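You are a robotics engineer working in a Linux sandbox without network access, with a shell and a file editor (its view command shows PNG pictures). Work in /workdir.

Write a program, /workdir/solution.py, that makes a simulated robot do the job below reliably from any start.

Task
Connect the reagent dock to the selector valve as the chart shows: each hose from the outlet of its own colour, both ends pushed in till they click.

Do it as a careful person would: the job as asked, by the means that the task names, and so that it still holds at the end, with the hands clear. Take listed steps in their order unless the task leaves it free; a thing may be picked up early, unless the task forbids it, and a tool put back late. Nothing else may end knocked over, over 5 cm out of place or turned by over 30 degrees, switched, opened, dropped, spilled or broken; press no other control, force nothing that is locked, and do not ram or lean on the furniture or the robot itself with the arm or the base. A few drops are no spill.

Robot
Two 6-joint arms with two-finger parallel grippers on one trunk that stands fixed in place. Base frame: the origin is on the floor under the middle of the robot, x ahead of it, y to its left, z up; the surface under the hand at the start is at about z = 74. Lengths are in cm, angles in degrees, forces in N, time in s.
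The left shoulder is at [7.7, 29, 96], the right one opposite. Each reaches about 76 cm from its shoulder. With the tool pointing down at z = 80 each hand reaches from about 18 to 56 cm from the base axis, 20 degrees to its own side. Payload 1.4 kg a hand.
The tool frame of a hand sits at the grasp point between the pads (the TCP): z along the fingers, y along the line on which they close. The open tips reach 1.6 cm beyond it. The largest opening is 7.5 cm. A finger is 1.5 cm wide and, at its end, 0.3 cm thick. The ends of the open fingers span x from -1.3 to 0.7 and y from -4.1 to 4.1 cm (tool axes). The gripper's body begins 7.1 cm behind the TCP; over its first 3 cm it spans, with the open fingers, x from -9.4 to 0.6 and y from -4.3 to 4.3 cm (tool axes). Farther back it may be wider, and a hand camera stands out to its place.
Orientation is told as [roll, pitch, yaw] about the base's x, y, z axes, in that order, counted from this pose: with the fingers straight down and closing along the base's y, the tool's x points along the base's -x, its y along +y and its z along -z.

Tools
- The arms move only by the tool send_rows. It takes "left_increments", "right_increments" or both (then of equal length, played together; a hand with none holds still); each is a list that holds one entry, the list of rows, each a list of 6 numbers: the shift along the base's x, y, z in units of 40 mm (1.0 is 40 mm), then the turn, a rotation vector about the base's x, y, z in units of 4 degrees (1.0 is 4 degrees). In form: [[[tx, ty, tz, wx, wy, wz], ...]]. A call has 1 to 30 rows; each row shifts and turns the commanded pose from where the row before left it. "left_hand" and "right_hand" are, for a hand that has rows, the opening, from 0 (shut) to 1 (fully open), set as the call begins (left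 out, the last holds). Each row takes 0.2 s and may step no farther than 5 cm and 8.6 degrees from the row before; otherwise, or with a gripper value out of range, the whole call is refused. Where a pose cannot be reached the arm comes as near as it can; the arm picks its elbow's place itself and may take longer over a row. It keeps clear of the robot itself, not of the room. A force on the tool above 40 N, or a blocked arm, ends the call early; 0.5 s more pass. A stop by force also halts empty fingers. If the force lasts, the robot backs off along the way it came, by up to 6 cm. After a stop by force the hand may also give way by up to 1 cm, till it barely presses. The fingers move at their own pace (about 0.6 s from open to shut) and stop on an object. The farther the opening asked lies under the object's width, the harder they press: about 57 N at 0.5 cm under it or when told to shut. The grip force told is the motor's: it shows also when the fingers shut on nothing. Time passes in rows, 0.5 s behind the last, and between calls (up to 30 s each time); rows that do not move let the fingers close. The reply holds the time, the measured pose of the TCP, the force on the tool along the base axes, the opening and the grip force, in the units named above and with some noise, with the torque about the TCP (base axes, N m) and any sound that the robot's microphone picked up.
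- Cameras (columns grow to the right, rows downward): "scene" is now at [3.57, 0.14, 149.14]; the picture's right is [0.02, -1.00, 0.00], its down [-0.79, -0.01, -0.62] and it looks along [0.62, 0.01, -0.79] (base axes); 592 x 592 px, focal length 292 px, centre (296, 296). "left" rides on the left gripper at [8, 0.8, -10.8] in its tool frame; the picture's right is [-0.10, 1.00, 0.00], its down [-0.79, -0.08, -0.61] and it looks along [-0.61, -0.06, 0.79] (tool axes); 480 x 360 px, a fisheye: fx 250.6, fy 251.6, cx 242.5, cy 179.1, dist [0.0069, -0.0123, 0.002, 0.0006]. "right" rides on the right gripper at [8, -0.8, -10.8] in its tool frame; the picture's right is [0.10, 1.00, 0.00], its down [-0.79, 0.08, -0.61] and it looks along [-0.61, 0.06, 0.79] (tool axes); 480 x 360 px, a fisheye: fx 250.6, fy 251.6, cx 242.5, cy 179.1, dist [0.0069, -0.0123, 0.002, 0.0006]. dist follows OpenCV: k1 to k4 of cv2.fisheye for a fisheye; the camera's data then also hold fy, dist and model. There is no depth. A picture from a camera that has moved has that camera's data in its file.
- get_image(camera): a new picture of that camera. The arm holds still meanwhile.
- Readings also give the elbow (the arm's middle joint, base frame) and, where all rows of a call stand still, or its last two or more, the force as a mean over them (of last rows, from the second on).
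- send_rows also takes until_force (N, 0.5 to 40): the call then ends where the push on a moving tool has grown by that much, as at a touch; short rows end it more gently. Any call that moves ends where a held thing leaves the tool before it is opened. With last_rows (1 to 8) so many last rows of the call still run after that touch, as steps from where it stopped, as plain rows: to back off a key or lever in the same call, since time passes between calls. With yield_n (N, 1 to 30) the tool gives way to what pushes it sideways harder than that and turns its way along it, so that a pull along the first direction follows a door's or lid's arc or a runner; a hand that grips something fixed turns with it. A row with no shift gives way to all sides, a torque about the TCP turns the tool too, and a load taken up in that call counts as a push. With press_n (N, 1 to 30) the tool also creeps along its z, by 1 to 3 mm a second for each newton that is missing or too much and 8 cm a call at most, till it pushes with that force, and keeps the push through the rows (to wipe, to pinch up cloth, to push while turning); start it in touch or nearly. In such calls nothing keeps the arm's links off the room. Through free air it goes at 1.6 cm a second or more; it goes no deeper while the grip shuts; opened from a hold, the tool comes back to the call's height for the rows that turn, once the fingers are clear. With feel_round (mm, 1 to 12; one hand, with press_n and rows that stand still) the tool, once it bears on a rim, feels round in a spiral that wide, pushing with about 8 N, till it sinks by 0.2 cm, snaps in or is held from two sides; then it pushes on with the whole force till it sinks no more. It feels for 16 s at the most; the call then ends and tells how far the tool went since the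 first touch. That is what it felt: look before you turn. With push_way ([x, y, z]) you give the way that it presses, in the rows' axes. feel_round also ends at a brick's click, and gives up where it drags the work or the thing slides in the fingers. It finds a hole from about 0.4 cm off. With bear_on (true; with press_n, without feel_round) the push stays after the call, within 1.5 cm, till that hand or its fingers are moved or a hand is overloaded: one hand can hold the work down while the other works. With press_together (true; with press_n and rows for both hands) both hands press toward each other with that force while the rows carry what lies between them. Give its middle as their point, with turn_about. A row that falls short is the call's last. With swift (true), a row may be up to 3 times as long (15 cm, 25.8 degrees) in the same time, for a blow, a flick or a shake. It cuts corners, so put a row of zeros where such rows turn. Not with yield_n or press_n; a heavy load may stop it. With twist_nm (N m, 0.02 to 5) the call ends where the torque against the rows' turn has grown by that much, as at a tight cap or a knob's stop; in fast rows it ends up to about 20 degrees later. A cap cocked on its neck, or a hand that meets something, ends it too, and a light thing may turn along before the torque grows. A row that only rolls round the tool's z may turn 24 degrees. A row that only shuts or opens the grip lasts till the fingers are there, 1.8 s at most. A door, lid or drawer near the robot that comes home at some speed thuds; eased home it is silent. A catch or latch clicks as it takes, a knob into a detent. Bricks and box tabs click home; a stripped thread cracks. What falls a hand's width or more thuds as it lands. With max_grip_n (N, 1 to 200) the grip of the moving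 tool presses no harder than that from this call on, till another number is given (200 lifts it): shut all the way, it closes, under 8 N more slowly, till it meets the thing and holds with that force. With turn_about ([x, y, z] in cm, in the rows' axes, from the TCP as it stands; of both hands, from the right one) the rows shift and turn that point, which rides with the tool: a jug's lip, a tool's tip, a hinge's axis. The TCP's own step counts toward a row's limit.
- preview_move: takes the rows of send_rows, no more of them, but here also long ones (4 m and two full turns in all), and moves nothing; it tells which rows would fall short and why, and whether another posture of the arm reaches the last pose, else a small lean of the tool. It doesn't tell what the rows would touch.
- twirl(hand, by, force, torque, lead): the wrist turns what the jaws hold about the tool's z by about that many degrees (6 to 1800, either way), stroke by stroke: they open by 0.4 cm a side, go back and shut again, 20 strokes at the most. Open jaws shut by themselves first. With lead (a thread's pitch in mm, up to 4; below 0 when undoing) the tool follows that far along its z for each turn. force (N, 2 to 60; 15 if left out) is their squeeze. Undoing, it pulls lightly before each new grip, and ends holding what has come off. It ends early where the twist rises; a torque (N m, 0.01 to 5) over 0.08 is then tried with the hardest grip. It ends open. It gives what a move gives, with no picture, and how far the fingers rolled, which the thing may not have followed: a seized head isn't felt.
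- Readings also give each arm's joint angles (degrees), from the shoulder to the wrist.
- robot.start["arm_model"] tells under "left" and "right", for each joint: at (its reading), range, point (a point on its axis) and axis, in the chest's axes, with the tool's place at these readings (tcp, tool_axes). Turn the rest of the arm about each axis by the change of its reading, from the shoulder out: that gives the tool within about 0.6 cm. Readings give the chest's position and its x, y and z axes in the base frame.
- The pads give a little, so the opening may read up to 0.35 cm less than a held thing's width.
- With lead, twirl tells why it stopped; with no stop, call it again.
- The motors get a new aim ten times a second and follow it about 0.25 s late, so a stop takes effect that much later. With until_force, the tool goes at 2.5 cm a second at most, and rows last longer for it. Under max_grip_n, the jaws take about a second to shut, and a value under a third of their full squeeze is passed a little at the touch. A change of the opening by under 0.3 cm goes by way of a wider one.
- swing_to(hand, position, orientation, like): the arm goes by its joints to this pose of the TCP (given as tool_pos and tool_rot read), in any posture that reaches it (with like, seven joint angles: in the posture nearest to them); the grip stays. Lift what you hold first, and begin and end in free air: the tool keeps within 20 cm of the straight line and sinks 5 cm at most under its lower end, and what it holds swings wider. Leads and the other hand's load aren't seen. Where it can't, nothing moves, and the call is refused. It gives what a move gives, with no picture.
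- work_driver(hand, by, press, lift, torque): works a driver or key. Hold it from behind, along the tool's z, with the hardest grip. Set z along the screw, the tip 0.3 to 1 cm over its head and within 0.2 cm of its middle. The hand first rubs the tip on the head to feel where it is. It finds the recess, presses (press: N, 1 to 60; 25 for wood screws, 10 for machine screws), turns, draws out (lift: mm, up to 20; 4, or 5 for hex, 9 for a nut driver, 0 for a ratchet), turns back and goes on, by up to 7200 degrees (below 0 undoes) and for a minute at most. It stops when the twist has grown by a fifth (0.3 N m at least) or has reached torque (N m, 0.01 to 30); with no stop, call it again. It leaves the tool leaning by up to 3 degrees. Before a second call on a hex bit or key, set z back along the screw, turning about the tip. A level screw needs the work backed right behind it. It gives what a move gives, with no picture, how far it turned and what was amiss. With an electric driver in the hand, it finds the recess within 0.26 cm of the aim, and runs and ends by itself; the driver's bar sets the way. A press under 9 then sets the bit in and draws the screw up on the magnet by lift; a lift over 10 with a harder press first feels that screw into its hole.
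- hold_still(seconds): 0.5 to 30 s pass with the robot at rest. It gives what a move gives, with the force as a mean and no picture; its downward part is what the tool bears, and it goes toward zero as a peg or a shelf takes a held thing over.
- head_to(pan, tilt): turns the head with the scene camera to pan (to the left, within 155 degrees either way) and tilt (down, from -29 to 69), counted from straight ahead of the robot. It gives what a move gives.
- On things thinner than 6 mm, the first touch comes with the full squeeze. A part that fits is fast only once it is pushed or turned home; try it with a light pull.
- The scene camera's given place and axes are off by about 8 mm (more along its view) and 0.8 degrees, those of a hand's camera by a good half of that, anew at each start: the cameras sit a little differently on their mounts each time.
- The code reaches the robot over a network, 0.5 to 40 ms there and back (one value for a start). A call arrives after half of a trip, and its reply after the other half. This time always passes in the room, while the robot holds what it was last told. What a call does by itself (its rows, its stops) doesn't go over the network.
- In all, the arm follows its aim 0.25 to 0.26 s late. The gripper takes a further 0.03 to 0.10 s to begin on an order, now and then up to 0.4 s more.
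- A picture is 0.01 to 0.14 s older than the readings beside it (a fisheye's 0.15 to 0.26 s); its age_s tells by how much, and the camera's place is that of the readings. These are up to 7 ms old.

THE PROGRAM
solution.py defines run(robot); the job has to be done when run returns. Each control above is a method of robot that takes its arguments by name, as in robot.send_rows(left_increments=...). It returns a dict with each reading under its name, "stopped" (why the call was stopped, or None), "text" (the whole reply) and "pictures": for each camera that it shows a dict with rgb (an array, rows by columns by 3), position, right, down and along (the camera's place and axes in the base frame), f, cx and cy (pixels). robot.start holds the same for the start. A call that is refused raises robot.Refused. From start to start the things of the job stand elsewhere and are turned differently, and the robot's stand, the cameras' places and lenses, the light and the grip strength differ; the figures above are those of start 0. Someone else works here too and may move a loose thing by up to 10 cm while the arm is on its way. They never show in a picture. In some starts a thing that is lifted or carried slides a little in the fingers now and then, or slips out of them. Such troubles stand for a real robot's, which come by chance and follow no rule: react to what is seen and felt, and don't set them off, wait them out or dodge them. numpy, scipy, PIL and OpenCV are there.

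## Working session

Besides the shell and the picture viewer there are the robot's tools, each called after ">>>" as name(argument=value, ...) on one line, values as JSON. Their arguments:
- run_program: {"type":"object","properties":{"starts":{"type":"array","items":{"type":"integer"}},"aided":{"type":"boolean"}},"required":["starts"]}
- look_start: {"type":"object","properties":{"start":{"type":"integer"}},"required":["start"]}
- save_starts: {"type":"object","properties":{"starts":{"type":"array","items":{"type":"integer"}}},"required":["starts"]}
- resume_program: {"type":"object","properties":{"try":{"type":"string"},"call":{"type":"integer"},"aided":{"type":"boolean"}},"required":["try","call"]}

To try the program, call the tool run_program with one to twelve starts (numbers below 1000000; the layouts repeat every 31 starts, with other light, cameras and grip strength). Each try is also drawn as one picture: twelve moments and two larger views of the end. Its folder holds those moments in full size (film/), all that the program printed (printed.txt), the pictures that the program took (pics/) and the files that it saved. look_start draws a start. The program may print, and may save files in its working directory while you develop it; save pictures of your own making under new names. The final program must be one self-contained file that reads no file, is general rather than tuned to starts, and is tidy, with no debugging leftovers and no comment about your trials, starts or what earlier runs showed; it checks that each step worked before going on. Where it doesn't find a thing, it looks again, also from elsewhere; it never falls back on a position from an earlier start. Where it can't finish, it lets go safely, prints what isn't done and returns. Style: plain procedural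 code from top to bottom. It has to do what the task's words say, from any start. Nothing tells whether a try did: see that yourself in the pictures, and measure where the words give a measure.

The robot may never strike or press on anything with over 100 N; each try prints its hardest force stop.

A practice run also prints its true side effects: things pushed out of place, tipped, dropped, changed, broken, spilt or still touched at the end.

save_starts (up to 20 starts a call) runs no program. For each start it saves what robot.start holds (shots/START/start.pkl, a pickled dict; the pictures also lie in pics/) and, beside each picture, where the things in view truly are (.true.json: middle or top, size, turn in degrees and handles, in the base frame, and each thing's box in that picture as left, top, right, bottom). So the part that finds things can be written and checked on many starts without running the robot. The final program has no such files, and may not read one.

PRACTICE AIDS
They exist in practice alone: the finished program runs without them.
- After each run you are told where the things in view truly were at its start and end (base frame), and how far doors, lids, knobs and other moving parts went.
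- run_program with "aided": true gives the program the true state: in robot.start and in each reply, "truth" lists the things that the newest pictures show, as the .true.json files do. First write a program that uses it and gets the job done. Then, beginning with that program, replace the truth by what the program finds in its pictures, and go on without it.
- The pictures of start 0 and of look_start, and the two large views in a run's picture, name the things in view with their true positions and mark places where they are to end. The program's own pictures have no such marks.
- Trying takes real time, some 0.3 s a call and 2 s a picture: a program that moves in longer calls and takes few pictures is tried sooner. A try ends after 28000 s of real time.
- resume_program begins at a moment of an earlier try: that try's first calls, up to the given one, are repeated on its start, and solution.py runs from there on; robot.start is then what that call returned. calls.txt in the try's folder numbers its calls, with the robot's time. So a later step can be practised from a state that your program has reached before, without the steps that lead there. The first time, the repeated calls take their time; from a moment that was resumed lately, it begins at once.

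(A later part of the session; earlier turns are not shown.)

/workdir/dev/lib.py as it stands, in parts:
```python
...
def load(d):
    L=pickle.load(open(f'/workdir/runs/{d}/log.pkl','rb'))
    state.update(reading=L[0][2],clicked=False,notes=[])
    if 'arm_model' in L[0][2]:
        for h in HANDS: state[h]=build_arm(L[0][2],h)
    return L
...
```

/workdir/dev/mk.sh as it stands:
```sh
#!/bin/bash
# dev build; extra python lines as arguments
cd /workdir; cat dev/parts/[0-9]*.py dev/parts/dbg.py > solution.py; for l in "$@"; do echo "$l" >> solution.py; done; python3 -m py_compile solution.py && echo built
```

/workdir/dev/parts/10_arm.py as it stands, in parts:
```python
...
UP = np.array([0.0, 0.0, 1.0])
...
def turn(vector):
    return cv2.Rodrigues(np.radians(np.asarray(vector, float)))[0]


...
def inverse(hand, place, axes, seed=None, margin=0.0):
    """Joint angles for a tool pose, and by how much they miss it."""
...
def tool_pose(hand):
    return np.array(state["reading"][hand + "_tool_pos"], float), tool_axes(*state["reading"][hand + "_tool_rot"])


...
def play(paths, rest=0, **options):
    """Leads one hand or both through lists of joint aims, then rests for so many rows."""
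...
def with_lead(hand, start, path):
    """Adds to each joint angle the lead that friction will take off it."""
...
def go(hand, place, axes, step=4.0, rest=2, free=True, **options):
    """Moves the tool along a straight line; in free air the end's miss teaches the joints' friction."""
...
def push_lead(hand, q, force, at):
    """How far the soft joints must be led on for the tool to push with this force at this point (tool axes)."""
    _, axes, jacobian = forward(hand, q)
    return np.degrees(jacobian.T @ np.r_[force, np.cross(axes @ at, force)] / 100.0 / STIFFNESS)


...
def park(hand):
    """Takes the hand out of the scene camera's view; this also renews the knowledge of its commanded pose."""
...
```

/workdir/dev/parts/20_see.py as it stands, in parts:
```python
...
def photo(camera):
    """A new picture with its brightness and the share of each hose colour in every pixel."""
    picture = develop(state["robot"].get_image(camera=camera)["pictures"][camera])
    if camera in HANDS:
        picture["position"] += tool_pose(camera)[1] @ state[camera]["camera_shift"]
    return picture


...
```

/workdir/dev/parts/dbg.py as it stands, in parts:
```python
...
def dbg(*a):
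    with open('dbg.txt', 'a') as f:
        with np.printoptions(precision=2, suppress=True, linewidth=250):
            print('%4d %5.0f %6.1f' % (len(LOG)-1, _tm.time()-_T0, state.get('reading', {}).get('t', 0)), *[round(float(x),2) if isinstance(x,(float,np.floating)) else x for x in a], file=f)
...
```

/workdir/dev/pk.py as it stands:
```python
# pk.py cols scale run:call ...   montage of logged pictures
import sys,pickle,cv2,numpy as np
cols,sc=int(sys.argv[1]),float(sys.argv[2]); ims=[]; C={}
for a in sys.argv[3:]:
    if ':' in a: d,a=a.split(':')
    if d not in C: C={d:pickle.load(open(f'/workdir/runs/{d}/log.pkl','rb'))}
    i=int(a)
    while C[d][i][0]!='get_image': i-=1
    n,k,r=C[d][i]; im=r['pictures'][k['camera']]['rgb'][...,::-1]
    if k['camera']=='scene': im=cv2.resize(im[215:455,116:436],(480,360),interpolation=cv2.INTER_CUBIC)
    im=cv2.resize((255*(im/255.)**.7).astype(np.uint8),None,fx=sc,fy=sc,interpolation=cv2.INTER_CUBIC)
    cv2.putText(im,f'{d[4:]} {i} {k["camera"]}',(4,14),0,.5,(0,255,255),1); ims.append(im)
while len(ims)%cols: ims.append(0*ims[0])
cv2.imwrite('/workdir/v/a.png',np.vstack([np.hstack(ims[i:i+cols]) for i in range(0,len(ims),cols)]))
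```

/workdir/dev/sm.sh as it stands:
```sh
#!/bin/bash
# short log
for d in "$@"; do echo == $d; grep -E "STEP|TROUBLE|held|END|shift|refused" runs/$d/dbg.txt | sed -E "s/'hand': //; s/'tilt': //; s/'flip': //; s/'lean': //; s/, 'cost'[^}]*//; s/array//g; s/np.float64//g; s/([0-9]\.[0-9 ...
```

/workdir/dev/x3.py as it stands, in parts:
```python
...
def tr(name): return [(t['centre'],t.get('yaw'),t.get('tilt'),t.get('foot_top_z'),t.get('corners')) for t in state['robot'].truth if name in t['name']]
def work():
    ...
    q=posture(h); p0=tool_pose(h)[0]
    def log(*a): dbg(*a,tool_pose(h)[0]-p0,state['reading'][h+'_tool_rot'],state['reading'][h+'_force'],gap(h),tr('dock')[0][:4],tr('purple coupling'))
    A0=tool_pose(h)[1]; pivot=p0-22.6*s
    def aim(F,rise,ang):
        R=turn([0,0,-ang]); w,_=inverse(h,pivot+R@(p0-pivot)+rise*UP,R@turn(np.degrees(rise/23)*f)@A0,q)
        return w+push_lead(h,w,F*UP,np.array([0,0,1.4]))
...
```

>>> resume_program(try="029_start18", call=26, aided=true)

```text
start 18: the program crashed; ended at 43 s after 7 calls; force stops 0; side effects: none; picture: runs/030_start18/film.png
truly, at the start (base frame, cm): blue hose middle [31.7, 12.0, 74.3]; blue coupling middle [32.0, 39.3, 74.7], turned 1.0 degrees; blue coupling middle [32.0, -15.3, 74.6], turned 0.0 degrees; green hose middle [38.6, -0.6, 74.3]; green coupling middle [39.9, 26.7, 74.7], turned -1.0 degrees; green coupling middle [37.7, -27.8, 74.6], turned -2.0 degrees; red hose middle [27.5, 3.8, 74.3]; red coupling middle [28.2, 31.0, 74.7], turned 0.0 degrees; red coupling middle [27.4, -23.5, 74.6], turned -1.0 degrees; purple hose middle [45.6, 17.3, 74.3]; purple coupling middle [49.1, 44.3, 74.6], turned -5.0 degrees; purple coupling middle [42.4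, -9.7, 74.6], turned -7.0 degrees; orange hose middle [35.1, 11.0, 74.3]; orange coupling middle [35.4, 38.3, 74.7], turned 1.0 degrees; orange coupling middle [35.4, -16.3, 74.6], turned 0.0 degrees; reagent dock middle [53.2, 24.8, 77.3], turned -85.0 degrees
truly, at the end (base frame, cm): blue hose middle [31.7, 12.0, 74.3]; blue coupling middle [32.0, 39.3, 74.7], turned 1.0 degrees; blue coupling middle [32.0, -15.3, 74.6], turned 0.0 degrees; green hose middle [38.6, -0.6, 74.3]; green coupling middle [39.9, 26.7, 74.7], turned -1.0 degrees; green coupling middle [37.7, -27.8, 74.6], turned -2.0 degrees; red hose middle [27.5, 3.8, 74.3]; red coupling middle [28.2, 31.0, 74.7], turned 0.0 degrees; red coupling middle [27.4, -23.5, 74.6], turned -1.0 degrees; purple hose middle [45.6, 17.3, 74.3]; purple coupling middle [49.1, 44.4, 74.7], turned -5.0 degrees; purple coupling middle [42.4, -9.7, 74.6], turned -7.0 degrees; orange hose middle [35.1, 11.0, 74.3]; orange coupling middle [35.4, 38.3, 74.7], turned 1.0 degrees; orange coupling middle [35.4, -16.3, 74.6], turned 0.0 degrees; reagent dock middle [54.5, 25.0, 77.5], turned -89.0 degrees
Traceback (most recent call last):
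  File "solution.py", line 1125, in run
    work()  # DBG
    ~~~~^^
  File "solution.py", line 1207, in work
    play({h:[aim(F,rise,ang-1),aim(F,rise,ang)]},1); log(ang)
    ~~~~^^^^^^^^^^^^^^^^^^^^^^^^^^^^^^^^^^^^^^^^^^^
  File "solution.py", line 164, in play
    raise Trouble("the arm was stopped: " + reply["stopped"])
<run_path>.Trouble: the arm was stopped: stopped in row 3 (left hand): the held thing left the tool; the commanded pose is now the measured one
```

```bash
cd /workdir; awk '$1>25 && $1<100 && $2<900' runs/030_start18/dbg.txt | grep -v '^  *\[' | cut -c1-220
```

```text
  26    23   32.5 [ 0.08  0.   -0.2 ] 4.36 50.0
  26    23   32.5 [2.76 0.81 9.66]
  27    30   37.5 24 [ 0.03 -0.04  0.8 ] [3.2, -7.3, 0.3] [4.7, -0.2, -19.0] 4.39 ([53.2, 24.8, 77.4], -85.0, 0, [74.0, 80.7]) [([49.1, 44.3, 74.6], -5.0, 90, [73.7, 75.6], None), ([42.4, -9.7, 74.6], -7.0, 90, [73.7, 75
  28    33   38.5 26 0.5 [ 0.01 -0.16  0.93] [3.4, -7.2, 0.1] [0.1, 0.0, -21.7] 4.39 ([53.2, 24.8, 77.4], -85.0, 0, [74.0, 80.8]) [([49.1, 44.3, 74.7], -3.0, 90, [73.7, 75.6], None), ([42.4, -9.7, 74.6], -7.0, 90, [73.7,
  29    37   39.4 28 1 [ 0.16 -0.22  1.63] [5.0, -7.4, 0.0] [0.9, -0.4, -21.5] 4.39 ([53.3, 24.7, 77.7], -85.0, 2, [74.0, 81.5]) [([49.1, 44.4, 74.7], -2.0, 89, [73.7, 75.6], None), ([42.4, -9.7, 74.6], -7.0, 90, [73.7, 
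  30    39   40.3 28 1.5 [ 0.29 -0.41  2.28] [6.4, -7.5, -0.5] [1.2, -1.3, -21.3] 4.39 ([53.4, 24.6, 78.1], -86.0, 3, [73.9, 82.2]) [([49.1, 44.3, 74.7], -3.0, 90, [73.7, 75.6], None), ([42.4, -9.7, 74.6], -7.0, 90, [73.
  32    42   41.6 3 [ 1.71 -0.7   4.98] [8.2, -10.2, -3.5] [-13.4, -3.0, -19.1] 4.39 ([54.3, 24.8, 79.5], -89.0, 10, [73.8, 85.1]) [([49.1, 44.3, 74.7], -3.0, 90, [73.7, 75.6], None), ([42.4, -9.7, 74.6], -7.0, 90, [73.7
  33    45   42.7 END {'blue': ['dock', 'valve'], 'green': ['dock', 'valve'], 'red': ['dock', 'valve'], 'purple': ['dock', 'valve'], 'orange': ['dock', 'valve']} {'blue': 0, 'green': 0, 'red': 0, 'purple': 0, 'orange': 0
```

```bash
cd /workdir; python3 - <<'E'
s=open('dev/x3.py').read()
a=s.index("    def aim(F,rise,ang):")
s=s[:a]+'''    last=[q]
    def lead(F,rise,ang,rest=1):
        R=turn([0,0,-ang]); w,_=inverse(h,pivot+R@(p0-pivot)+rise*UP,R@turn(np.degrees(max(rise-.9,0)/23)*f)@A0,q)
        a=with_lead(h,last[0],[w])[0]; dbg('   dq',w-last[0]); last[0]=w
        play({h:[a+push_lead(h,w,F*UP,np.array([0,0,1.4]))]},rest); log(F,rise,ang)
        return (tool_pose(h)[0]-p0)[2]
    for F,rise in ((6,.3),(11,.6),(15,.9)): lead(F,rise,0,0)
    for k in range(12):
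        rise+=.25; F+=.8
        if lead(F,rise,0)>1.45: break
    F+=(rise-1.8)/.35; rise=1.8
    for ang in (1.5,3,5,7,9,10.5):
        F+=.6*(1.8-lead(F,rise,ang))/.35
    for part in (.85,.7,.5,.25,0): lead(F*part,rise*part,ang,0)
    play({h:[]},3,left_hand=5.0/7.5); go(h,tool_pose(h)[0]+5*UP,tool_pose(h)[1]); photo(h); park(h); photo('scene'); dbg(tr('purple'))
'''
s=s.replace(",tr('purple coupling'))",",tr('purple coupling')[0][:2])")
open('dev/x3.py','w').write(s)
E
dev/mk.sh "$(cat dev/x3.py)"
```

```text
built
```

>>> resume_program(try="029_start18", call=26, aided=true)

```text
start 18: the program crashed; ended at 50 s after 16 calls; force stops 1, the hardest at 40 N; side effects: line dock is still touched; picture: runs/031_start18/film.png
truly, at the start (base frame, cm): blue hose middle [31.7, 12.0, 74.3]; blue coupling middle [32.0, 39.3, 74.7], turned 1.0 degrees; blue coupling middle [32.0, -15.3, 74.6], turned 0.0 degrees; green hose middle [38.6, -0.6, 74.3]; green coupling middle [39.9, 26.7, 74.7], turned -1.0 degrees; green coupling middle [37.7, -27.8, 74.6], turned -2.0 degrees; red hose middle [27.5, 3.8, 74.3]; red coupling middle [28.2, 31.0, 74.7], turned 0.0 degrees; red coupling middle [27.4, -23.5, 74.6], turned -1.0 degrees; purple hose middle [45.6, 17.3, 74.3]; purple coupling middle [49.1, 44.3, 74.6], turned -5.0 degrees; purple coupling middle [42.4, -9.7, 74.6], turned -7.0 degrees; orange hose middle [35.1, 11.0, 74.3]; orange coupling middle [35.4, 38.3, 74.7], turned 1.0 degrees; orange coupling middle [35.4, -16.3, 74.6], turned 0.0 degrees; reagent dock middle [53.2, 24.8, 77.3], turned -85.0 degrees
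truly, at the end (base frame, cm): blue hose middle [31.7, 12.0, 74.3]; blue coupling middle [32.0, 39.3, 74.7], turned 1.0 degrees; blue coupling middle [32.0, -15.3, 74.6], turned 0.0 degrees; green hose middle [38.6, -0.6, 74.3]; green coupling middle [39.9, 26.7, 74.7], turned -1.0 degrees; green coupling middle [37.7, -27.8, 74.6], turned -2.0 degrees; red hose middle [27.5, 3.8, 74.3]; red coupling middle [28.2, 31.0, 74.7], turned 0.0 degrees; red coupling middle [27.4, -23.5, 74.6], turned -1.0 degrees; purple hose middle [45.7, 17.3, 74.3]; purple coupling middle [49.1, 44.3, 74.6], turned -4.0 degrees; purple coupling middle [42.4, -9.7, 74.6], turned -7.0 degrees; orange hose middle [35.1, 11.0, 74.3]; orange coupling middle [35.4, 38.3, 74.7], turned 1.0 degrees; orange coupling middle [35.4, -16.3, 74.6], turned 0.0 degrees; reagent dock middle [54.9, 24.9, 77.3], turned -92.0 degrees
Traceback (most recent call last):
  File "solution.py", line 1125, in run
    work()  # DBG
    ~~~~^^
  File "solution.py", line 1211, in work
    play({h:[]},3,left_hand=5.0/7.5); go(h,tool_pose(h)[0]+5*UP,tool_pose(h)[1]); photo(h); park(h); photo('scene'); dbg(tr('purple'))
    ~~~~^^^^^^^^^^^^^^^^^^^^^^^^^^^^
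  File "solution.py", line 164, in play
    raise Trouble("the arm was stopped: " + reply["stopped"])
<run_path>.Trouble: the arm was stopped: stopped in row 1 (left hand): the force on the tool passed its limit at 40 N (the readings are from after the stop); the commanded pose is now the measured one
```

```bash
cd /workdir; awk '$1>25 && $1<100 && $2<900' runs/031_start18/dbg.txt | grep -v '^  *\[' | cut -c1-200
```

```text
  26     4   32.5 [ 0.08  0.   -0.2 ] 4.36 50.0
  26     4   32.5    dq [-0.   -0.17 -0.38  0.54 -0.   -0.  ]
  27    10   36.8 6 0.3 0 [-0.01 -0.13  0.5 ] [3.0, -7.0, 0.3] [3.1, -0.4, -10.6] 4.36 ([53.2, 24.8, 77.3], -85.0, 0, [74.0, 80.7]) ([49.1, 44.3, 74.6], -5.0)
  27    10   36.8    dq [ 0.   -0.16 -0.39  0.55 -0.   -0.  ]
  28    12   37.5 11 0.6 0 [-0.14 -0.05  0.68] [3.0, -6.9, 0.4] [-6.3, -1.4, -18.1] 4.36 ([53.2, 24.8, 77.3], -85.0, 0, [74.0, 80.7]) ([49.1, 44.3, 74.6], -5.0)
  28    12   37.5    dq [ 0.   -0.15 -0.41  0.56 -0.   -0.  ]
  29    15   38.5 15 0.9 0 [ 0.06 -0.17  1.49] [3.5, -7.1, 0.1] [-5.9, -1.5, -20.8] 4.36 ([53.3, 24.8, 77.7], -85.0, 2, [74.0, 81.5]) ([49.1, 44.4, 74.7], -3.0)
  29    15   38.5    dq [ 0.21 -0.18 -0.22  0.35  0.65  0.17]
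  30    17   39.4 15.8 1.15 0 [ 0.13 -0.16  1.58] [3.7, -7.2, 0.2] [6.3, -1.1, -17.6] 4.36 ([53.3, 24.8, 77.7], -85.0, 2, [74.0, 81.5]) ([49.1, 44.4, 74.7], -3.0)
  30    17   39.4    dq [ 0.67  1.35 -3.92  2.37  1.5  -0.93]
  31    19   40.3 13.94 1.8 1.5 [ 0.47 -0.38  1.98] [5.2, -6.8, -1.2] [-22.1, -2.2, -16.9] 4.36 ([53.6, 24.7, 78.1], -86.0, 3, [73.9, 82.3]) ([49.1, 44.4, 74.7], -3.0)
  31    19   40.3    dq [ 0.14  1.89 -3.57  1.57 -0.18 -1.36]
  32    21   41.3 13.63 1.8 3 [ 0.99 -0.39  1.97] [5.0, -6.7, -2.4] [-24.0, -2.6, -15.8] 4.36 ([53.9, 24.7, 78.1], -88.0, 3, [73.9, 82.3]) ([49.1, 44.4, 74.7], -3.0)
  32    21   41.3    dq [ 0.2   2.81 -5.36  2.42 -0.24 -1.79]
  33    22   42.2 13.34 1.8 5 [ 1.73 -0.39  1.88] [4.8, -6.8, -4.0] [-23.2, -2.7, -17.0] 4.36 ([54.2, 24.8, 78.0], -89.0, 3, [73.9, 82.1]) ([49.1, 44.4, 74.7], -3.0)
  33    22   42.2    dq [ 0.22  3.36 -6.5   3.01 -0.24 -1.77]
  34    24   43.1 13.21 1.8 7 [ 2.88 -0.45  2.09] [4.9, -7.4, -5.9] [-22.0, -1.6, -15.6] 4.36 ([54.6, 24.8, 77.9], -91.0, 3, [74.0, 81.9]) ([49.1, 44.4, 74.7], -3.0)
  34    24   43.1    dq [ 0.24  4.61 -9.05  4.33 -0.24 -1.74]
  35    25   44.1 12.71 1.8 9 [ 4.82 -0.4   3.21] [5.3, -10.7, -7.3] [-15.9, -1.3, -12.0] 4.36 ([54.9, 24.8, 77.8], -92.0, 2, [74.0, 81.5]) ([49.1, 44.4, 74.7], -3.0)
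  35    25   44.1    dq [  0.2    7.15 -14.39   7.03  -0.18  -1.31]
  36    27   45.0 10.29 1.8 10.5 [ 4.85 -0.21  1.87] [5.1, -9.5, -7.3] [-17.7, -1.6, -7.7] 4.36 ([54.9, 24.9, 77.3], -92.0, 0, [74.0, 80.7]) ([49.1, 44.3, 74.6], -4.0)
  36    27   45.0    dq [-0.21  0.29  0.   -0.14 -0.68 -0.16]
  37    29   45.8 8.65 1.53 10.5 [ 3.39 -0.33 -0.03] [4.1, -5.0, -7.2] [-3.6, -0.5, -5.7] 4.36 ([54.9, 24.9, 77.3], -92.0, 0, [74.0, 80.7]) ([49.1, 44.3, 74.6], -4.0)
  37    29   45.8    dq [-0.21  0.29 -0.   -0.15 -0.68 -0.16]
  38    31   46.6 7.12 1.26 10.5 [ 3.77 -0.24  0.18] [4.1, -6.0, -7.1] [1.3, -1.0, -7.3] 4.36 ([54.9, 24.9, 77.3], -92.0, 0, [74.0, 80.7]) ([49.1, 44.3, 74.6], -4.0)
  38    31   46.6    dq [-0.27  0.39 -0.   -0.2  -0.9  -0.21]
  39    32   47.3 5.09 0.9 10.5 [ 4.8  -0.09  1.63] [4.7, -9.2, -7.1] [0.2, -1.2, 0.0] 4.36 ([54.9, 24.9, 77.3], -92.0, 0, [74.0, 80.7]) ([49.1, 44.3, 74.6], -4.0)
  39    32   47.3    dq [-0.    0.5   0.   -0.37 -0.    0.01]
  40    35   48.1 2.54 0.45 10.5 [ 6.29 -0.02  3.84] [5.7, -14.0, -7.3] [-7.5, -1.6, 5.9] 4.36 ([54.9, 24.9, 77.3], -92.0, 0, [74.0, 80.7]) ([49.1, 44.3, 74.6], -4.0)
  40    35   48.1    dq [-0.   -2.28  5.67 -3.36 -0.    0.  ]
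  41    37   49.0 0.0 0.0 10.5 [6.45 0.04 3.94] [5.8, -14.7, -7.4] [-33.0, -4.1, 1.6] 4.36 ([54.9, 24.9, 77.3], -92.0, 0, [74.0, 80.7]) ([49.1, 44.3, 74.6], -4.0)
  42    38   49.6 END {'blue': ['dock', 'valve'], 'green': ['dock', 'valve'], 'red': ['dock', 'valve'], 'purple': ['dock', 'valve'], 'orange': ['dock', 'valve']} {'blue': 0, 'green': 0, 'red': 0, 'pur
```

```bash
cd /workdir; python3 - <<'E'
import pickle
L=pickle.load(open('runs/031_start18/log.pkl','rb'))
for i in (25,29,31,33,34,35,36,37,38,39,40,41,42):
    r=L[i][2]; print(i,r['left_tool_pos'],r['left_joint angles'],r['left_elbow'],r['left_finger_force'],[l for l in r['text'].split('\n') if not l.startswith(('left_','right_','chest','head','t:','left j','right j'))])
E
```

```text
25 [53.07, 35.49, 81.75] [-5.3, 56.2, 0.0, 57.9, 58.8, 92.4, -4.9] [29.86, 32.14, 110.72] 50.0 []
29 [53.13, 35.32, 83.24] [-5.0, 55.3, 0.0, 56.3, 61.0, 92.9, -4.8] [29.69, 32.19, 110.95] 49.5 []
31 [53.54, 35.11, 83.73] [-4.0, 56.4, 0.0, 53.1, 63.1, 94.6, -5.2] [29.79, 31.79, 110.72] 49.7 []
33 [54.8, 35.1, 83.63] [-4.0, 60.8, 0.0, 45.0, 66.7, 93.8, -8.0] [31.01, 31.71, 109.13] 50.1 []
34 [55.95, 35.04, 83.84] [-3.7, 64.8, 0.0, 36.8, 70.3, 93.6, -9.6] [31.79, 31.93, 107.08] 50.0 []
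35 [57.89, 35.09, 84.96] [-3.7, 68.8, 0.0, 26.5, 73.2, 93.2, -10.8] [32.49, 31.88, 105.51] 50.5 []
36 [57.92, 35.28, 83.62] [-3.9, 73.2, 0.0, 20.6, 75.9, 93.2, -11.0] [33.2, 32.01, 103.73] 49.7 []
37 [56.46, 35.16, 81.72] [-3.9, 77.0, 0.0, 17.6, 79.8, 93.1, -11.0] [33.72, 31.97, 102.29] 49.6 []
38 [56.84, 35.25, 81.93] [-4.0, 78.5, 0.0, 13.8, 81.0, 92.9, -11.1] [33.75, 31.98, 101.35] 50.2 []
39 [57.87, 35.4, 83.38] [-4.1, 75.8, 0.0, 15.9, 78.4, 92.8, -11.1] [33.39, 32.12, 102.29] 49.8 []
40 [59.36, 35.47, 85.59] [-4.1, 71.5, 0.0, 19.6, 74.0, 92.8, -11.1] [32.95, 31.97, 104.53] 50.3 []
41 [59.52, 35.53, 85.69] [-4.1, 69.7, 0.0, 23.1, 71.7, 92.8, -11.1] [32.66, 32.04, 105.22] 50.3 []
42 [58.13, 35.42, 83.76] [-4.3, 71.3, 0.0, 24.0, 73.5, 92.0, -11.7] [32.81, 31.99, 104.52] 3.3 ['stops so far: 1, the hardest at 40 N', 'stopped in row 1 (left hand): the force on the tool passed its limit at 40 N (the readings are from after the stop); the commanded pose is now the measured one']
```

View /workdir/runs/031_start18/film.png

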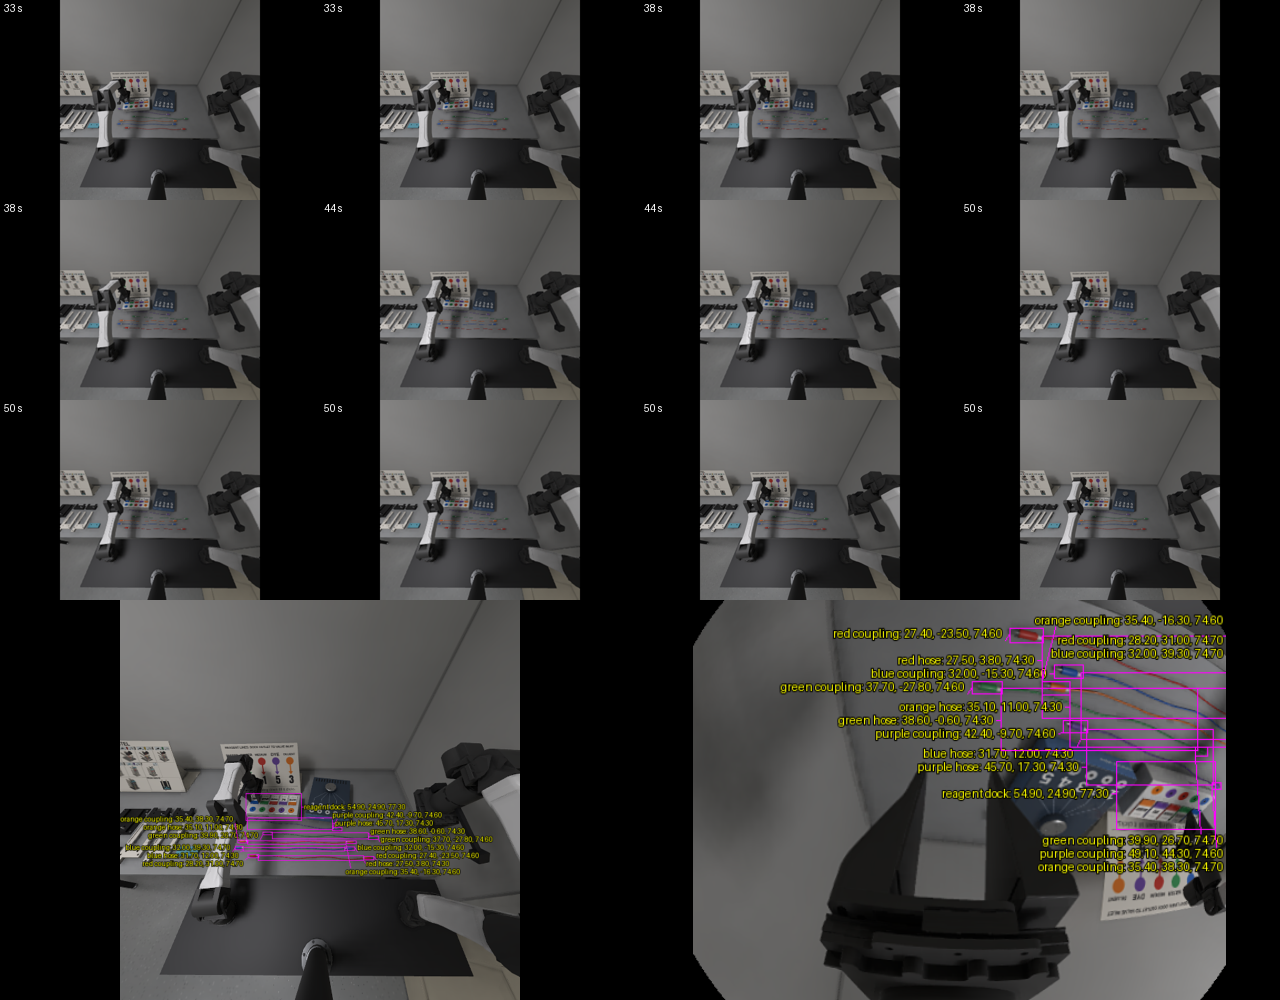

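```bash
cd /workdir; dev/sm.sh 022_start24 | cut -c1-170 | head -48; python3 dev/tr.py 022_start24 | cut -c1-400; dev/sm.sh 022_start22 | cut -c1-170 | grep -v held | head -24
```

```text
== 022_start24
 5 12 5.8 camera shift left [0.22 0.41 0.32]
 6 14 5.8 camera shift right [ 0.64 0.1 -0.56]
 10 29 9.9 STEP purple dock [48.8 38. 74.7] 85.72 None ({'left', 0.0, False, -10.0}, ([45.8, 38. , 74.7]), 79.16) true ([48.1, 37.8, 74.7], 0.0, 90)
 34 90 41.8 STEP purple dock [46.05 38.25 74.7 ] 70.08 {'left', 27.0, False, 0.0} None true ([45.4, 37.9, 74.7], -14.0, 90)
 48 116 60.6 held a 0.73 b 0.8 g 1.2
 74 182 94.5 STEP purple valve [ 48.3 -13.5 74.7] -82.6 {'right', 27.0, False, 8.0} None true ([47.8, -14.0, 74.6], 4.0, 90)
 76 196 106.5 TROUBLE the arm was stopped: stopped in row 6 (right hand): the force on the tool passed its limit at 97 N (the readings are from after the stop); the comma
 81 212 114.9 STEP purple valve [ 52.05 -13.25 74.7 ] -76.89 None ({'right', 0.0, True, 0.0}, ([ 46.8, -14. , 74.7]), -78.85) true ([51.5, -13.8, 74.6], 8.0, 90)
 93 233 133.2 TROUBLE the fingers did not get the purple coupling
 98 245 141.2 STEP purple valve [ 52.3 -13.75 74.7 ] -76.14 None ({'right', 0.0, True, 0.0}, ([ 46.8, -14. , 74.7]), -79.33) true ([51.8, -14.4, 74.6], 9.0, 90)
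 135 316 186.1 STEP purple valve [ 47.3 -14.75 74.7 ] -85.57 {'right', 27.0, False, 8.0} None true ([46.6, -15.3, 74.6], 1.0, 90)
 149 345 204.9 held a 0.76 b 1.13 g 1.2
 177 435 240.8 STEP blue dock [44.3 54. 74.7] 77.08 None ({'left', 0.0, True, 0.0}, ([44.8, 50. , 74.7]), 88.05) true ([43.4, 53.7, 74.7], -8.0, 90)
 202 491 272.9 STEP blue dock [45.8 51.5 74.7] 60.69 None ({'left', 0.0, True, 0.0}, ([42.8, 50. , 74.7]), 87.43) true ([45.0, 51.2, 74.6], -27.0, 90)
 227 539 304.9 STEP blue valve [37.05 0.75 74.7 ] -91.1 {'right', 27.0, False, 21.0} None true ([36.2, -0.2, 74.7], -7.0, 89)
 241 582 323.4 held a 0.89 b 1.52 g 1.06
 310 805 401.8 TROUBLE the blue coupling has slipped out
 315 819 409.3 STEP blue dock [44.3 49.5 74.7] 87.91 {'left', 27.0, False, 0.0} None true ([43.6, 49.4, 74.6], 1.0, 90)
 328 848 425.6 held a 0.81 b 1.06 g 1.2
 368 952 474.1 STEP green valve [ 35.8 -20.75 74.7 ] -91.11 {'right', 27.0, False, 0.0} None true ([35.1, -21.4, 74.6], -6.0, 90)
 381 982 492.4 held a 0.96 b 0.92 g 1.23
 433 1090 551.9 STEP green dock [42.3 29. 74.7] 74.32 {'left', 27.0, False, 0.0} None true ([41.6, 28.8, 74.6], 165.0, 90)
 446 1155 570.1 held a 0.6 b 1.01 g 1.19
 474 1224 608.6 STEP orange dock [30.3 33.75 74.7 ] 112.1 {'left', 27.0, False, 0.0} None true ([29.6, 33.8, 74.7], 33.0, 86)
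 489 1245 626.8 held a 0.53 b 0.84 g 1.19
 515 1321 661.7 STEP orange valve [ 40.8 -13.5 74.7] -84.71 {'right', 27.0, False, 0.0} None true ([40.2, -14.1, 74.6], 4.0, 90)
 529 1339 679.1 held a 0.77 b 0.92 g 1.19
 582 1499 739.9 STEP red dock [34.05 41.75 74.7 ] 77.74 {'left', 27.0, False, 0.0} None true ([33.4, 41.5, 74.6], 171.0, 90)
 595 1513 756.0 held a 0.61 b 1.03 g 1.2
 623 1599 793.4 END {'blue': ['valve'], 'green': [], 'red': ['valve'], 'purple': [], 'orange': []} {'blue': 1, 'green': 0, 'red': 0, 'purple': 2, 'orange': 0}
0: dock[58.4, 29.2]-94 75:valve[67.5, -1.7]-106 76:valve[70.1, -1.0]-104 [76 (right hand  97 N (the rea] [310 (right hand  40 N (the rea] 
== 022_start22
 5 13 5.6 camera shift left [ 0.27 -0.28 0.08]
 6 15 5.6 camera shift right [ 0.86 -0.07 -0.72]
 10 31 9.7 STEP purple valve [ 46.8 -27.25 74.7 ] -82.61 None ({'right', 0.0, False, 0.0}, ([ 42.8, -27. , 74.7]), -80.05) true ([45.5, -27.2, 74.6], 4.0, 90)
 34 92 41.5 STEP purple valve [ 43.05 -27.5 74.7 ] -83.31 {'right', 27.0, False, 0.0} None true ([41.9, -27.5, 74.6], 4.0, 90)
 96 239 117.6 STEP purple dock [43.3 25. 74.7] 88.22 {'left', 27.0, False, 0.0} None true ([41.9, 24.9, 74.6], 180.0, 90)
 137 352 171.5 STEP green valve [ 40.55 -23.75 74.7 ] -96.89 {'right', 27.0, False, 0.0} None true ([39.5, -23.9, 74.6], -11.0, 90)
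 176 465 225.0 STEP green dock [40.8 29. 74.7] 77.57 {'left', 27.0, False, 0.0} None true ([39.4, 28.6, 74.6], 168.0, 90)
 215 602 277.4 STEP orange dock [46.3 47. 74.7] 78.77 None ({'left', 0.0, True, 0.0}, ([32.8, 45. , 74.7]), 111.76) true ([44.8, 46.5, 74.6], -7.0, 90)
 240 664 310.2 STEP blue dock [35.55 48. 74.7 ] 86.51 {'left', 27.0, False, 0.0} None true ([34.2, 47.3, 74.6], 178.0, 90)
 277 794 359.3 STEP blue valve [46.8 -3.25 74.7 ] -94.71 None ({'left', 0.0, True, -10.0}, ([42.8, -3. , 74.7]), -91.59) true ([45.4, -3.7, 74.6], 175.0, 90)
 290 815 377.2 TROUBLE the fingers did not get the blue coupling
 295 828 384.7 STEP blue valve [46.8 -3.5 74.7] -95.09 None ({'left', 0.0, True, -10.0}, ([42.8, -3. , 74.7]), -92.25) true ([45.5, -3.8, 74.7], 176.0, 90)
 320 858 413.9 TROUBLE the fingers did not get the blue coupling
 325 868 421.5 STEP blue valve [47.05 -3.5 74.7 ] -92.3 None ({'left', 0.0, True, -20.0}, ([42.8, -3. , 74.7]), -90.51) true ([45.8, -3.9, 74.7], 177.0, 90)
 336 887 437.7 TROUBLE the fingers did not get the blue coupling
 341 898 445.2 STEP orange dock [33.05 43.75 74.7 ] 116.73 {'left', 27.0, False, 0.0} None true ([31.8, 43.4, 74.6], -150.0, 90)
 379 985 495.5 STEP orange valve [41.8 -6. 74.7] -112.05 {'left', 27.0, False, 21.0} None true ([40.4, -6.5, 74.6], 161.0, 90)
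 422 1117 549.6 STEP red dock [41.05 45. 74.7 ] 82.47 {'left', 27.0, False, 0.0} None true ([39.6, 44.3, 74.7], -3.0, 89)
 463 1214 602.1 STEP red valve [29.8 -5.5 74.7] -112.33 {'left', 27.0, False, 0.0} None true ([28.7, -5.9, 74.6], -25.0, 90)
 517 1330 670.7 END {'blue': ['valve'], 'green': [], 'red': [], 'purple': [], 'orange': []} {'blue': 3, 'green': 0, 'red': 0, 'purple': 0, 'orange': 0}
```

```bash
cd /workdir; python3 dev/tr.py 022_start24 74 76; awk '$1>=227 && $1<=312' runs/022_start24/dbg.txt | grep -v feel | cut -c1-200 | tail -22; python3 dev/tr.py 022_start24 305 311;  python3 dev/pk.py 3 1.1 022_start24:239 241 246 022_start22:277 288 290 318 320 517
```

```text
74 get_image scene
75 r 30 [ 46.4 -14.8  81.9] [-8.8 24.5 81.5] [ 1.  -0.2  1.5] 3.37 
76 r 7 [ 51.2 -12.4  76.4] [-17.4  31.8  79.8] [-75.4 -33.8  25.4] 3.12 row 6 (right hand): the force on the tool passed 
 227   539  304.9 STEP blue valve [37.05  0.75 74.7 ] -91.1 {'hand': 'right', 'tilt': 27.0, 'flip': False, 'lean': 21.0, 'cost': np.float64(2.625)} None true ([36.2, -0.2, 74.7], -7.0, 89)
 230   547  312.4   look (array([35.11,  0.8 , 74.18]), -98) score 0.97 1.44 agree 0.9 true ([36.2, -0.2, 74.7], -7.0, 89)
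 230   547  312.4   rooms [1.0, 1.0]
 234   558  316.5   look (array([35.32, -0.14, 74.73]), -96) score 0.94 0.89 agree 0.77 true ([36.2, -0.5, 74.7], -4.0, 89)
 236   566  319.4     down 0.7 0.08 [-7.9, -13.5, 2.9]
 237   570  320.5     down 0.0 0.44 [-8.0, -13.2, 5.8]
 239   576  321.4   look (array([35.49, -0.4 , 74.54]), -95) score 0.95 0.81 agree 0.97 true ([36.4, -0.6, 74.7], -2.0, 88)
 239   576  321.4   off 0.88 0.21 0.25 True
 241   582  323.4   look (array([35.44, -0.34, 74.6 ]), -92) score 0.97 0.65 agree 0.77 true ([36.4, -0.6, 74.7], 4.0, 90)
 241   582  323.4   gap 1.06
 241   582  323.4   held [0.01 0.01 1.84] ahead 0.89 below 1.52 nose [ 2.37 -0.13  3.14] gap 1.06
 246   613  331.7   wide (array([60.86,  6.85, 80.71]), array([ 6.05, -2.12,  0.14])) (np.float64(0.8659280077401907), array([1.  , 1.  , 1.  , 1.  , 0.83]))
 249   626  335.3   near (array([60.72,  6.58, 80.74]), array([ 6.36, -2.04,  0.56])) (np.float64(0.9257145970446549), array([1.  , 1.  , 1.  , 1.  , 0.78])) nose [58.2   7.48 83.85] true ([58.2, 7.0,
 252   644  338.4   near (array([60.38,  6.92, 80.92]), array([ 6.52, -1.88,  1.14])) (np.float64(0.8297503508255348), array([0.94, 0.81, 0.86, 0.94, 0.81])) nose [59.95  6.85 82.32] true ([60.1, 5.9,
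 293   752  381.4   wide (array([60.99,  6.96, 80.67]), array([ 6.03, -1.93,  0.01])) (np.float64(0.8789711233587494), array([1.  , 1.  , 1.  , 1.  , 0.83]))
 295   759  383.8   near (array([60.23,  6.27, 79.66]), array([ 5.24, -0.99,  0.63])) (np.float64(0.7807592592762146), array([1.  , 1.  , 1.  , 1.  , 0.81])) nose [58.72  7.9  84.39] true ([58.7, 7.4,
 298   768  387.5   near None [0, 0] nose [59.64  6.87 81.68] true ([59.8, 6.1, 83.3], -147.0, 7)
 309   802  400.7     push [59.95  6.56 79.97] [-8.6, -6.9, 17.5] ([60.0, 5.9, 82.6], -149.0, 12) ['stops so far: 1, the hardest at 97 N']
 310   805  401.8     push [59.81  6.97 78.6 ] [-0.4, -0.4, 0.4] ([64.9, 3.0, 80.8], -3.0, 90) ['stops so far: 2, the hardest at 97 N', 'stopped in row 3 (right hand): the force on the tool passed its
 310   805  401.8     ease [59.81  6.97 78.6 ] [-0.4, -0.4, 0.4] ([64.9, 3.0, 80.8], -3.0, 90)
 310   805  401.8 TROUBLE the blue coupling has slipped out
305 r 2 [57.7  6.8 84.1] [ 17.8 -62.9 -32. ] [10.  11.6  2.3] 0.91 
306 r 2 [57.7  6.7 84. ] [ 17.3 -62.9 -31.5] [5.  7.4 3.4] 0.88 
307 r 2 [57.8  6.7 84. ] [ 15.  -62.6 -28.7] [-11.5  -9.9   6.8] 0.88 
308 r 4 [57.6  6.9 83.7] [ 10.8 -61.7 -24.8] [-6.1 -7.4  9. ] 0.88 
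309 r 8 [58.2  6.9 83.5] [ 11.4 -64.  -27.1] [-8.6 -6.9 17.5] 0.88 
310 r 8 [58.   7.3 82.1] [ 11.4 -63.9 -26.7] [-0.4 -0.4  0.4] 0.0 row 3 (right hand): the force on the tool passed 
311 r 4 [58.   7.  82.2] [  9.5 -64.4 -25.5] [3.6 4.7 0.6] 3.0 
```

View /workdir/v/a.png

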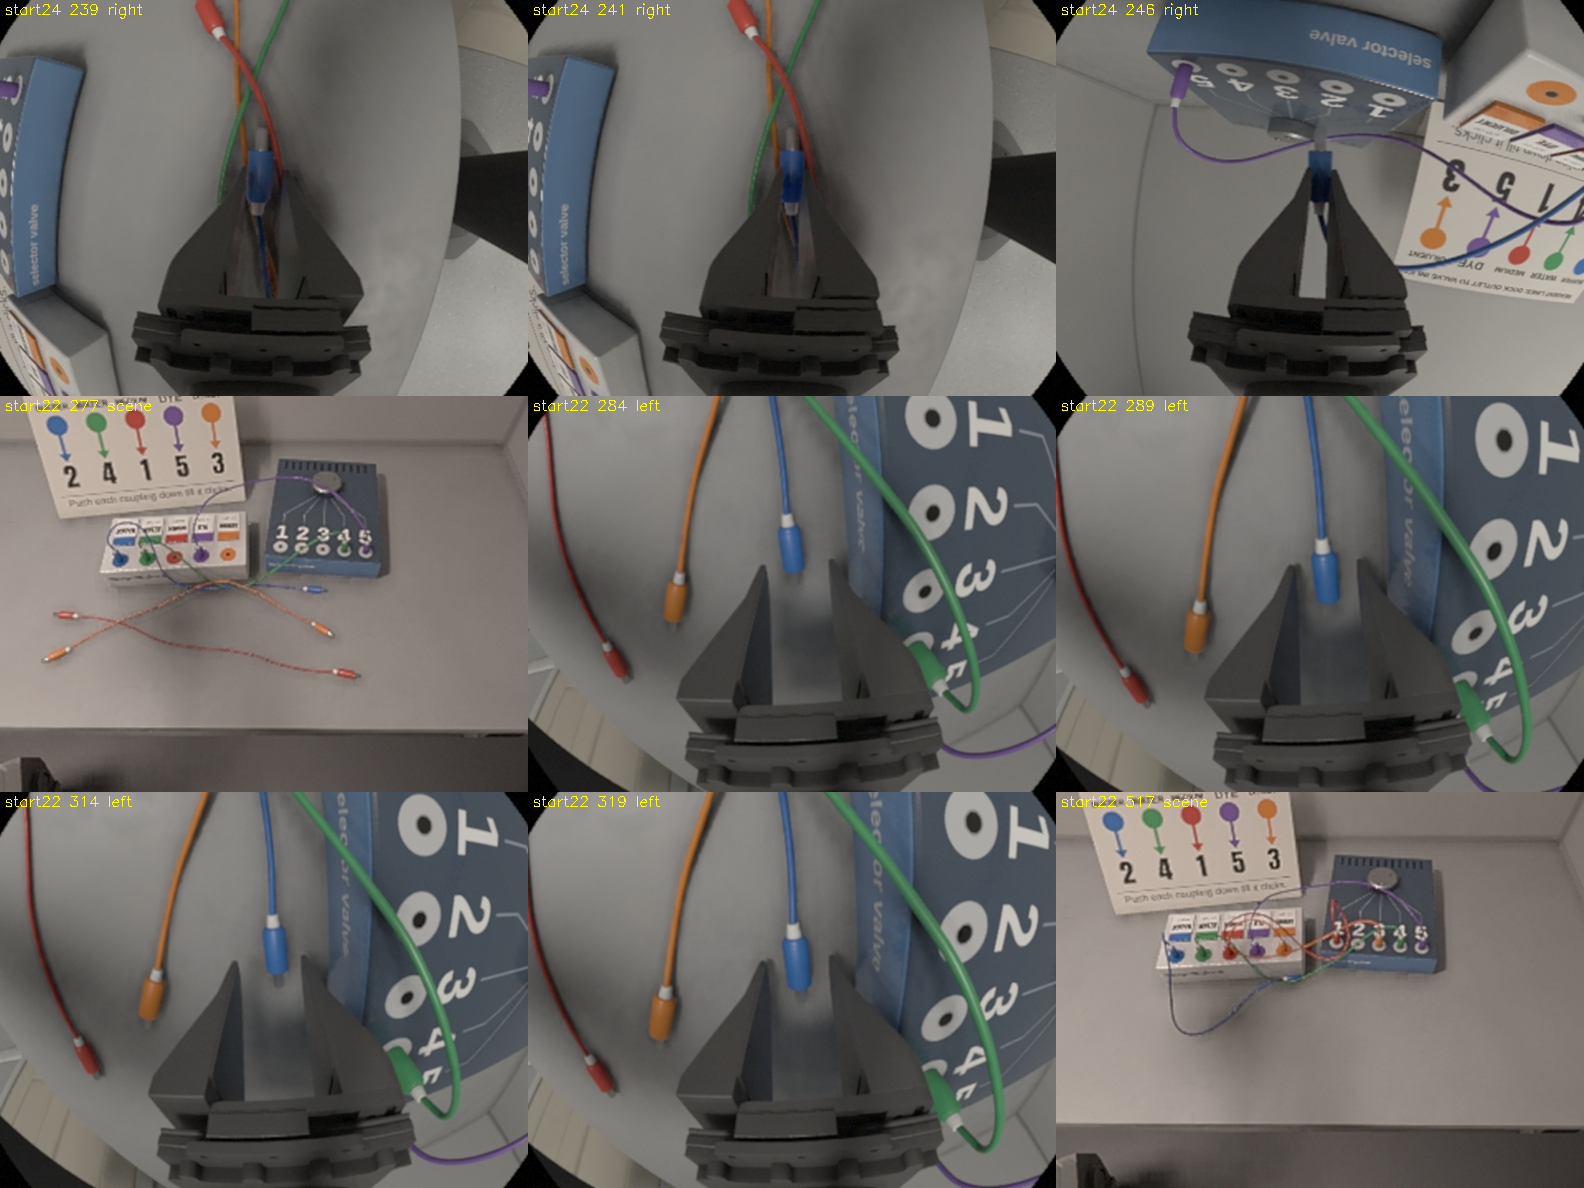

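```bash
cd /workdir; for d in runs/02[12]_*; do echo -n "$(basename $d): "; grep TROUBLE $d/dbg.txt | sed -E 's/.*TROUBLE //; s/stopped in row [0-9]+ //; s/the (blue|red|green|purple|orange) coupling/C/; s/the arm was stopped: //; s/; the comm.*//; s/at [0-9]+ N.*//' | sort | uniq -c | awk '{$1=$1; printf "%s; ", $0}'; echo; done | cut -c1-330
python3 - <<'E'
import re,glob
for f in sorted(glob.glob('/workdir/runs/02[12]_*/dbg.txt')):
    L=open(f).read().split('\n'); cur=None
    for l in L:
        if 'STEP' in l:
            m=re.search(r"'lean': (-?[\d.]+)",l); cur=dict(lean=float(m.group(1)) if m else None,feel=0,l=l.split()[0],first=None)
        if 'held [' in l: cur['b']=float(re.search(r'below (\S+)',l).group(1)); cur['g']=float(l.split()[-1]); cur['a']=float(re.search(r'ahead (\S+)',l).group(1))
        if 'feel 0.2' in l: cur['feel']+=1
        if ('plugged' in l or 'TROUBLE' in l) and 'b' in cur:
            if abs(cur['lean'])>10 or cur['b']>1.2 or cur['g']<1.14 or cur['feel']>4: print(f[14:26],cur,'OK' if 'plugged' in l else l[25:70])
E
```

```text
021_start0: 
021_start1: 1 (right hand): the force on the tool passed its limit; 1 C is not where it was; 
021_start11: 
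021_start4: 1 C does not lie as it seemed to; 2 C is not where it was; 
022_start12: 1 (left hand): the arm was blocked; 
022_start13: 1 (left hand): the force on the tool passed its limit; 4 C does not lie as it seemed to; 1 the fingers did not get C; 5 the fingers do not get down round C; 5 the ports of the dock cannot be made out; 
022_start16: 
022_start18: 1 (left hand): the force on the tool passed its limit; 
022_start22: 3 the fingers did not get C; 
022_start24: 1 (right hand): the force on the tool passed its limit; 1 C has slipped out; 1 the fingers did not get C; 
022_start26: 24 (left hand): the arm was blocked; 1 (left hand): the force on the tool passed its limit; 2 C sits badly in the fingers; 3 the fingers do not get down round C; 
022_start4: 
022_start6: 1 the fingers do not get down round C; 
022_start7: 4 (left hand): the arm was blocked; 5 (left hand): the force on the tool passed its limit; 1 C does not lie as it seemed to; 3 C is not where it was; 2 the fingers did not get C; 18 the ports of the dock cannot be made out; 
022_start8: 
022_start9: 
022_start12/ {'lean': 0.0, 'feel': 1, 'l': '413', 'first': None, 'b': 1.36, 'g': 1.2, 'a': 0.44} OK
022_start13/ {'lean': 0.0, 'feel': 1, 'l': '133', 'first': None, 'b': 1.21, 'g': 1.21, 'a': 0.27} OK
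022_start16/ {'lean': 8.0, 'feel': 1, 'l': '10', 'first': None, 'b': 1.23, 'g': 1.2, 'a': 0.62} OK
022_start16/ {'lean': -15.0, 'feel': 1, 'l': '93', 'first': None, 'b': 1.29, 'g': 1.25, 'a': 0.59} OK
022_start18/ {'lean': 8.0, 'feel': 0, 'l': '286', 'first': None, 'b': 1.21, 'g': 1.22, 'a': 0.57}  the arm was stopped: stopped in row 14 (left
022_start22/ {'lean': 21.0, 'feel': 1, 'l': '379', 'first': None, 'b': 1.15, 'g': 1.21, 'a': 0.56} OK
022_start24/ {'lean': 21.0, 'feel': 4, 'l': '227', 'first': None, 'b': 1.52, 'g': 1.06, 'a': 0.89}  the blue coupling has slipped out
022_start26/ {'lean': 0.0, 'feel': 1, 'l': '10', 'first': None, 'b': 1.26, 'g': 1.2, 'a': 0.69} OK
022_start26/ {'lean': -15.0, 'feel': 1, 'l': '144', 'first': None, 'b': 1.12, 'g': 1.25, 'a': 0.55}  the arm was stopped: stopped in row 4 (left 
022_start26/ {'lean': 0.0, 'feel': 0, 'l': '1105', 'first': None, 'b': 2.9, 'g': 1.16, 'a': -0.05}  the red coupling sits badly in the fingers
022_start4/d {'lean': 15.0, 'feel': 1, 'l': '50', 'first': None, 'b': 1.26, 'g': 1.18, 'a': 0.48} OK
022_start6/d {'lean': 0.0, 'feel': 3, 'l': '269', 'first': None, 'b': 1.5, 'g': 1.22, 'a': 0.4} OK
022_start7/d {'lean': 0.0, 'feel': 0, 'l': '929', 'first': None, 'b': 1.57, 'g': 1.13, 'a': 0.33}  the ports of the dock cannot be made out
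022_start8/d {'lean': -15.0, 'feel': 2, 'l': '10', 'first': None, 'b': 1.25, 'g': 1.23, 'a': 0.78} OK
022_start8/d {'lean': 15.0, 'feel': 2, 'l': '92', 'first': None, 'b': 1.37, 'g': 1.24, 'a': 0.59} OK
022_start8/d {'lean': 0.0, 'feel': 1, 'l': '252', 'first': None, 'b': 1.23, 'g': 1.19, 'a': 0.56} OK
022_start9/d {'lean': 0.0, 'feel': 1, 'l': '34', 'first': None, 'b': 1.35, 'g': 1.18, 'a': 0.37} OK
022_start9/d {'lean': 21.0, 'feel': 1, 'l': '237', 'first': None, 'b': 1.43, 'g': 1.16, 'a': 0.38} OK
```

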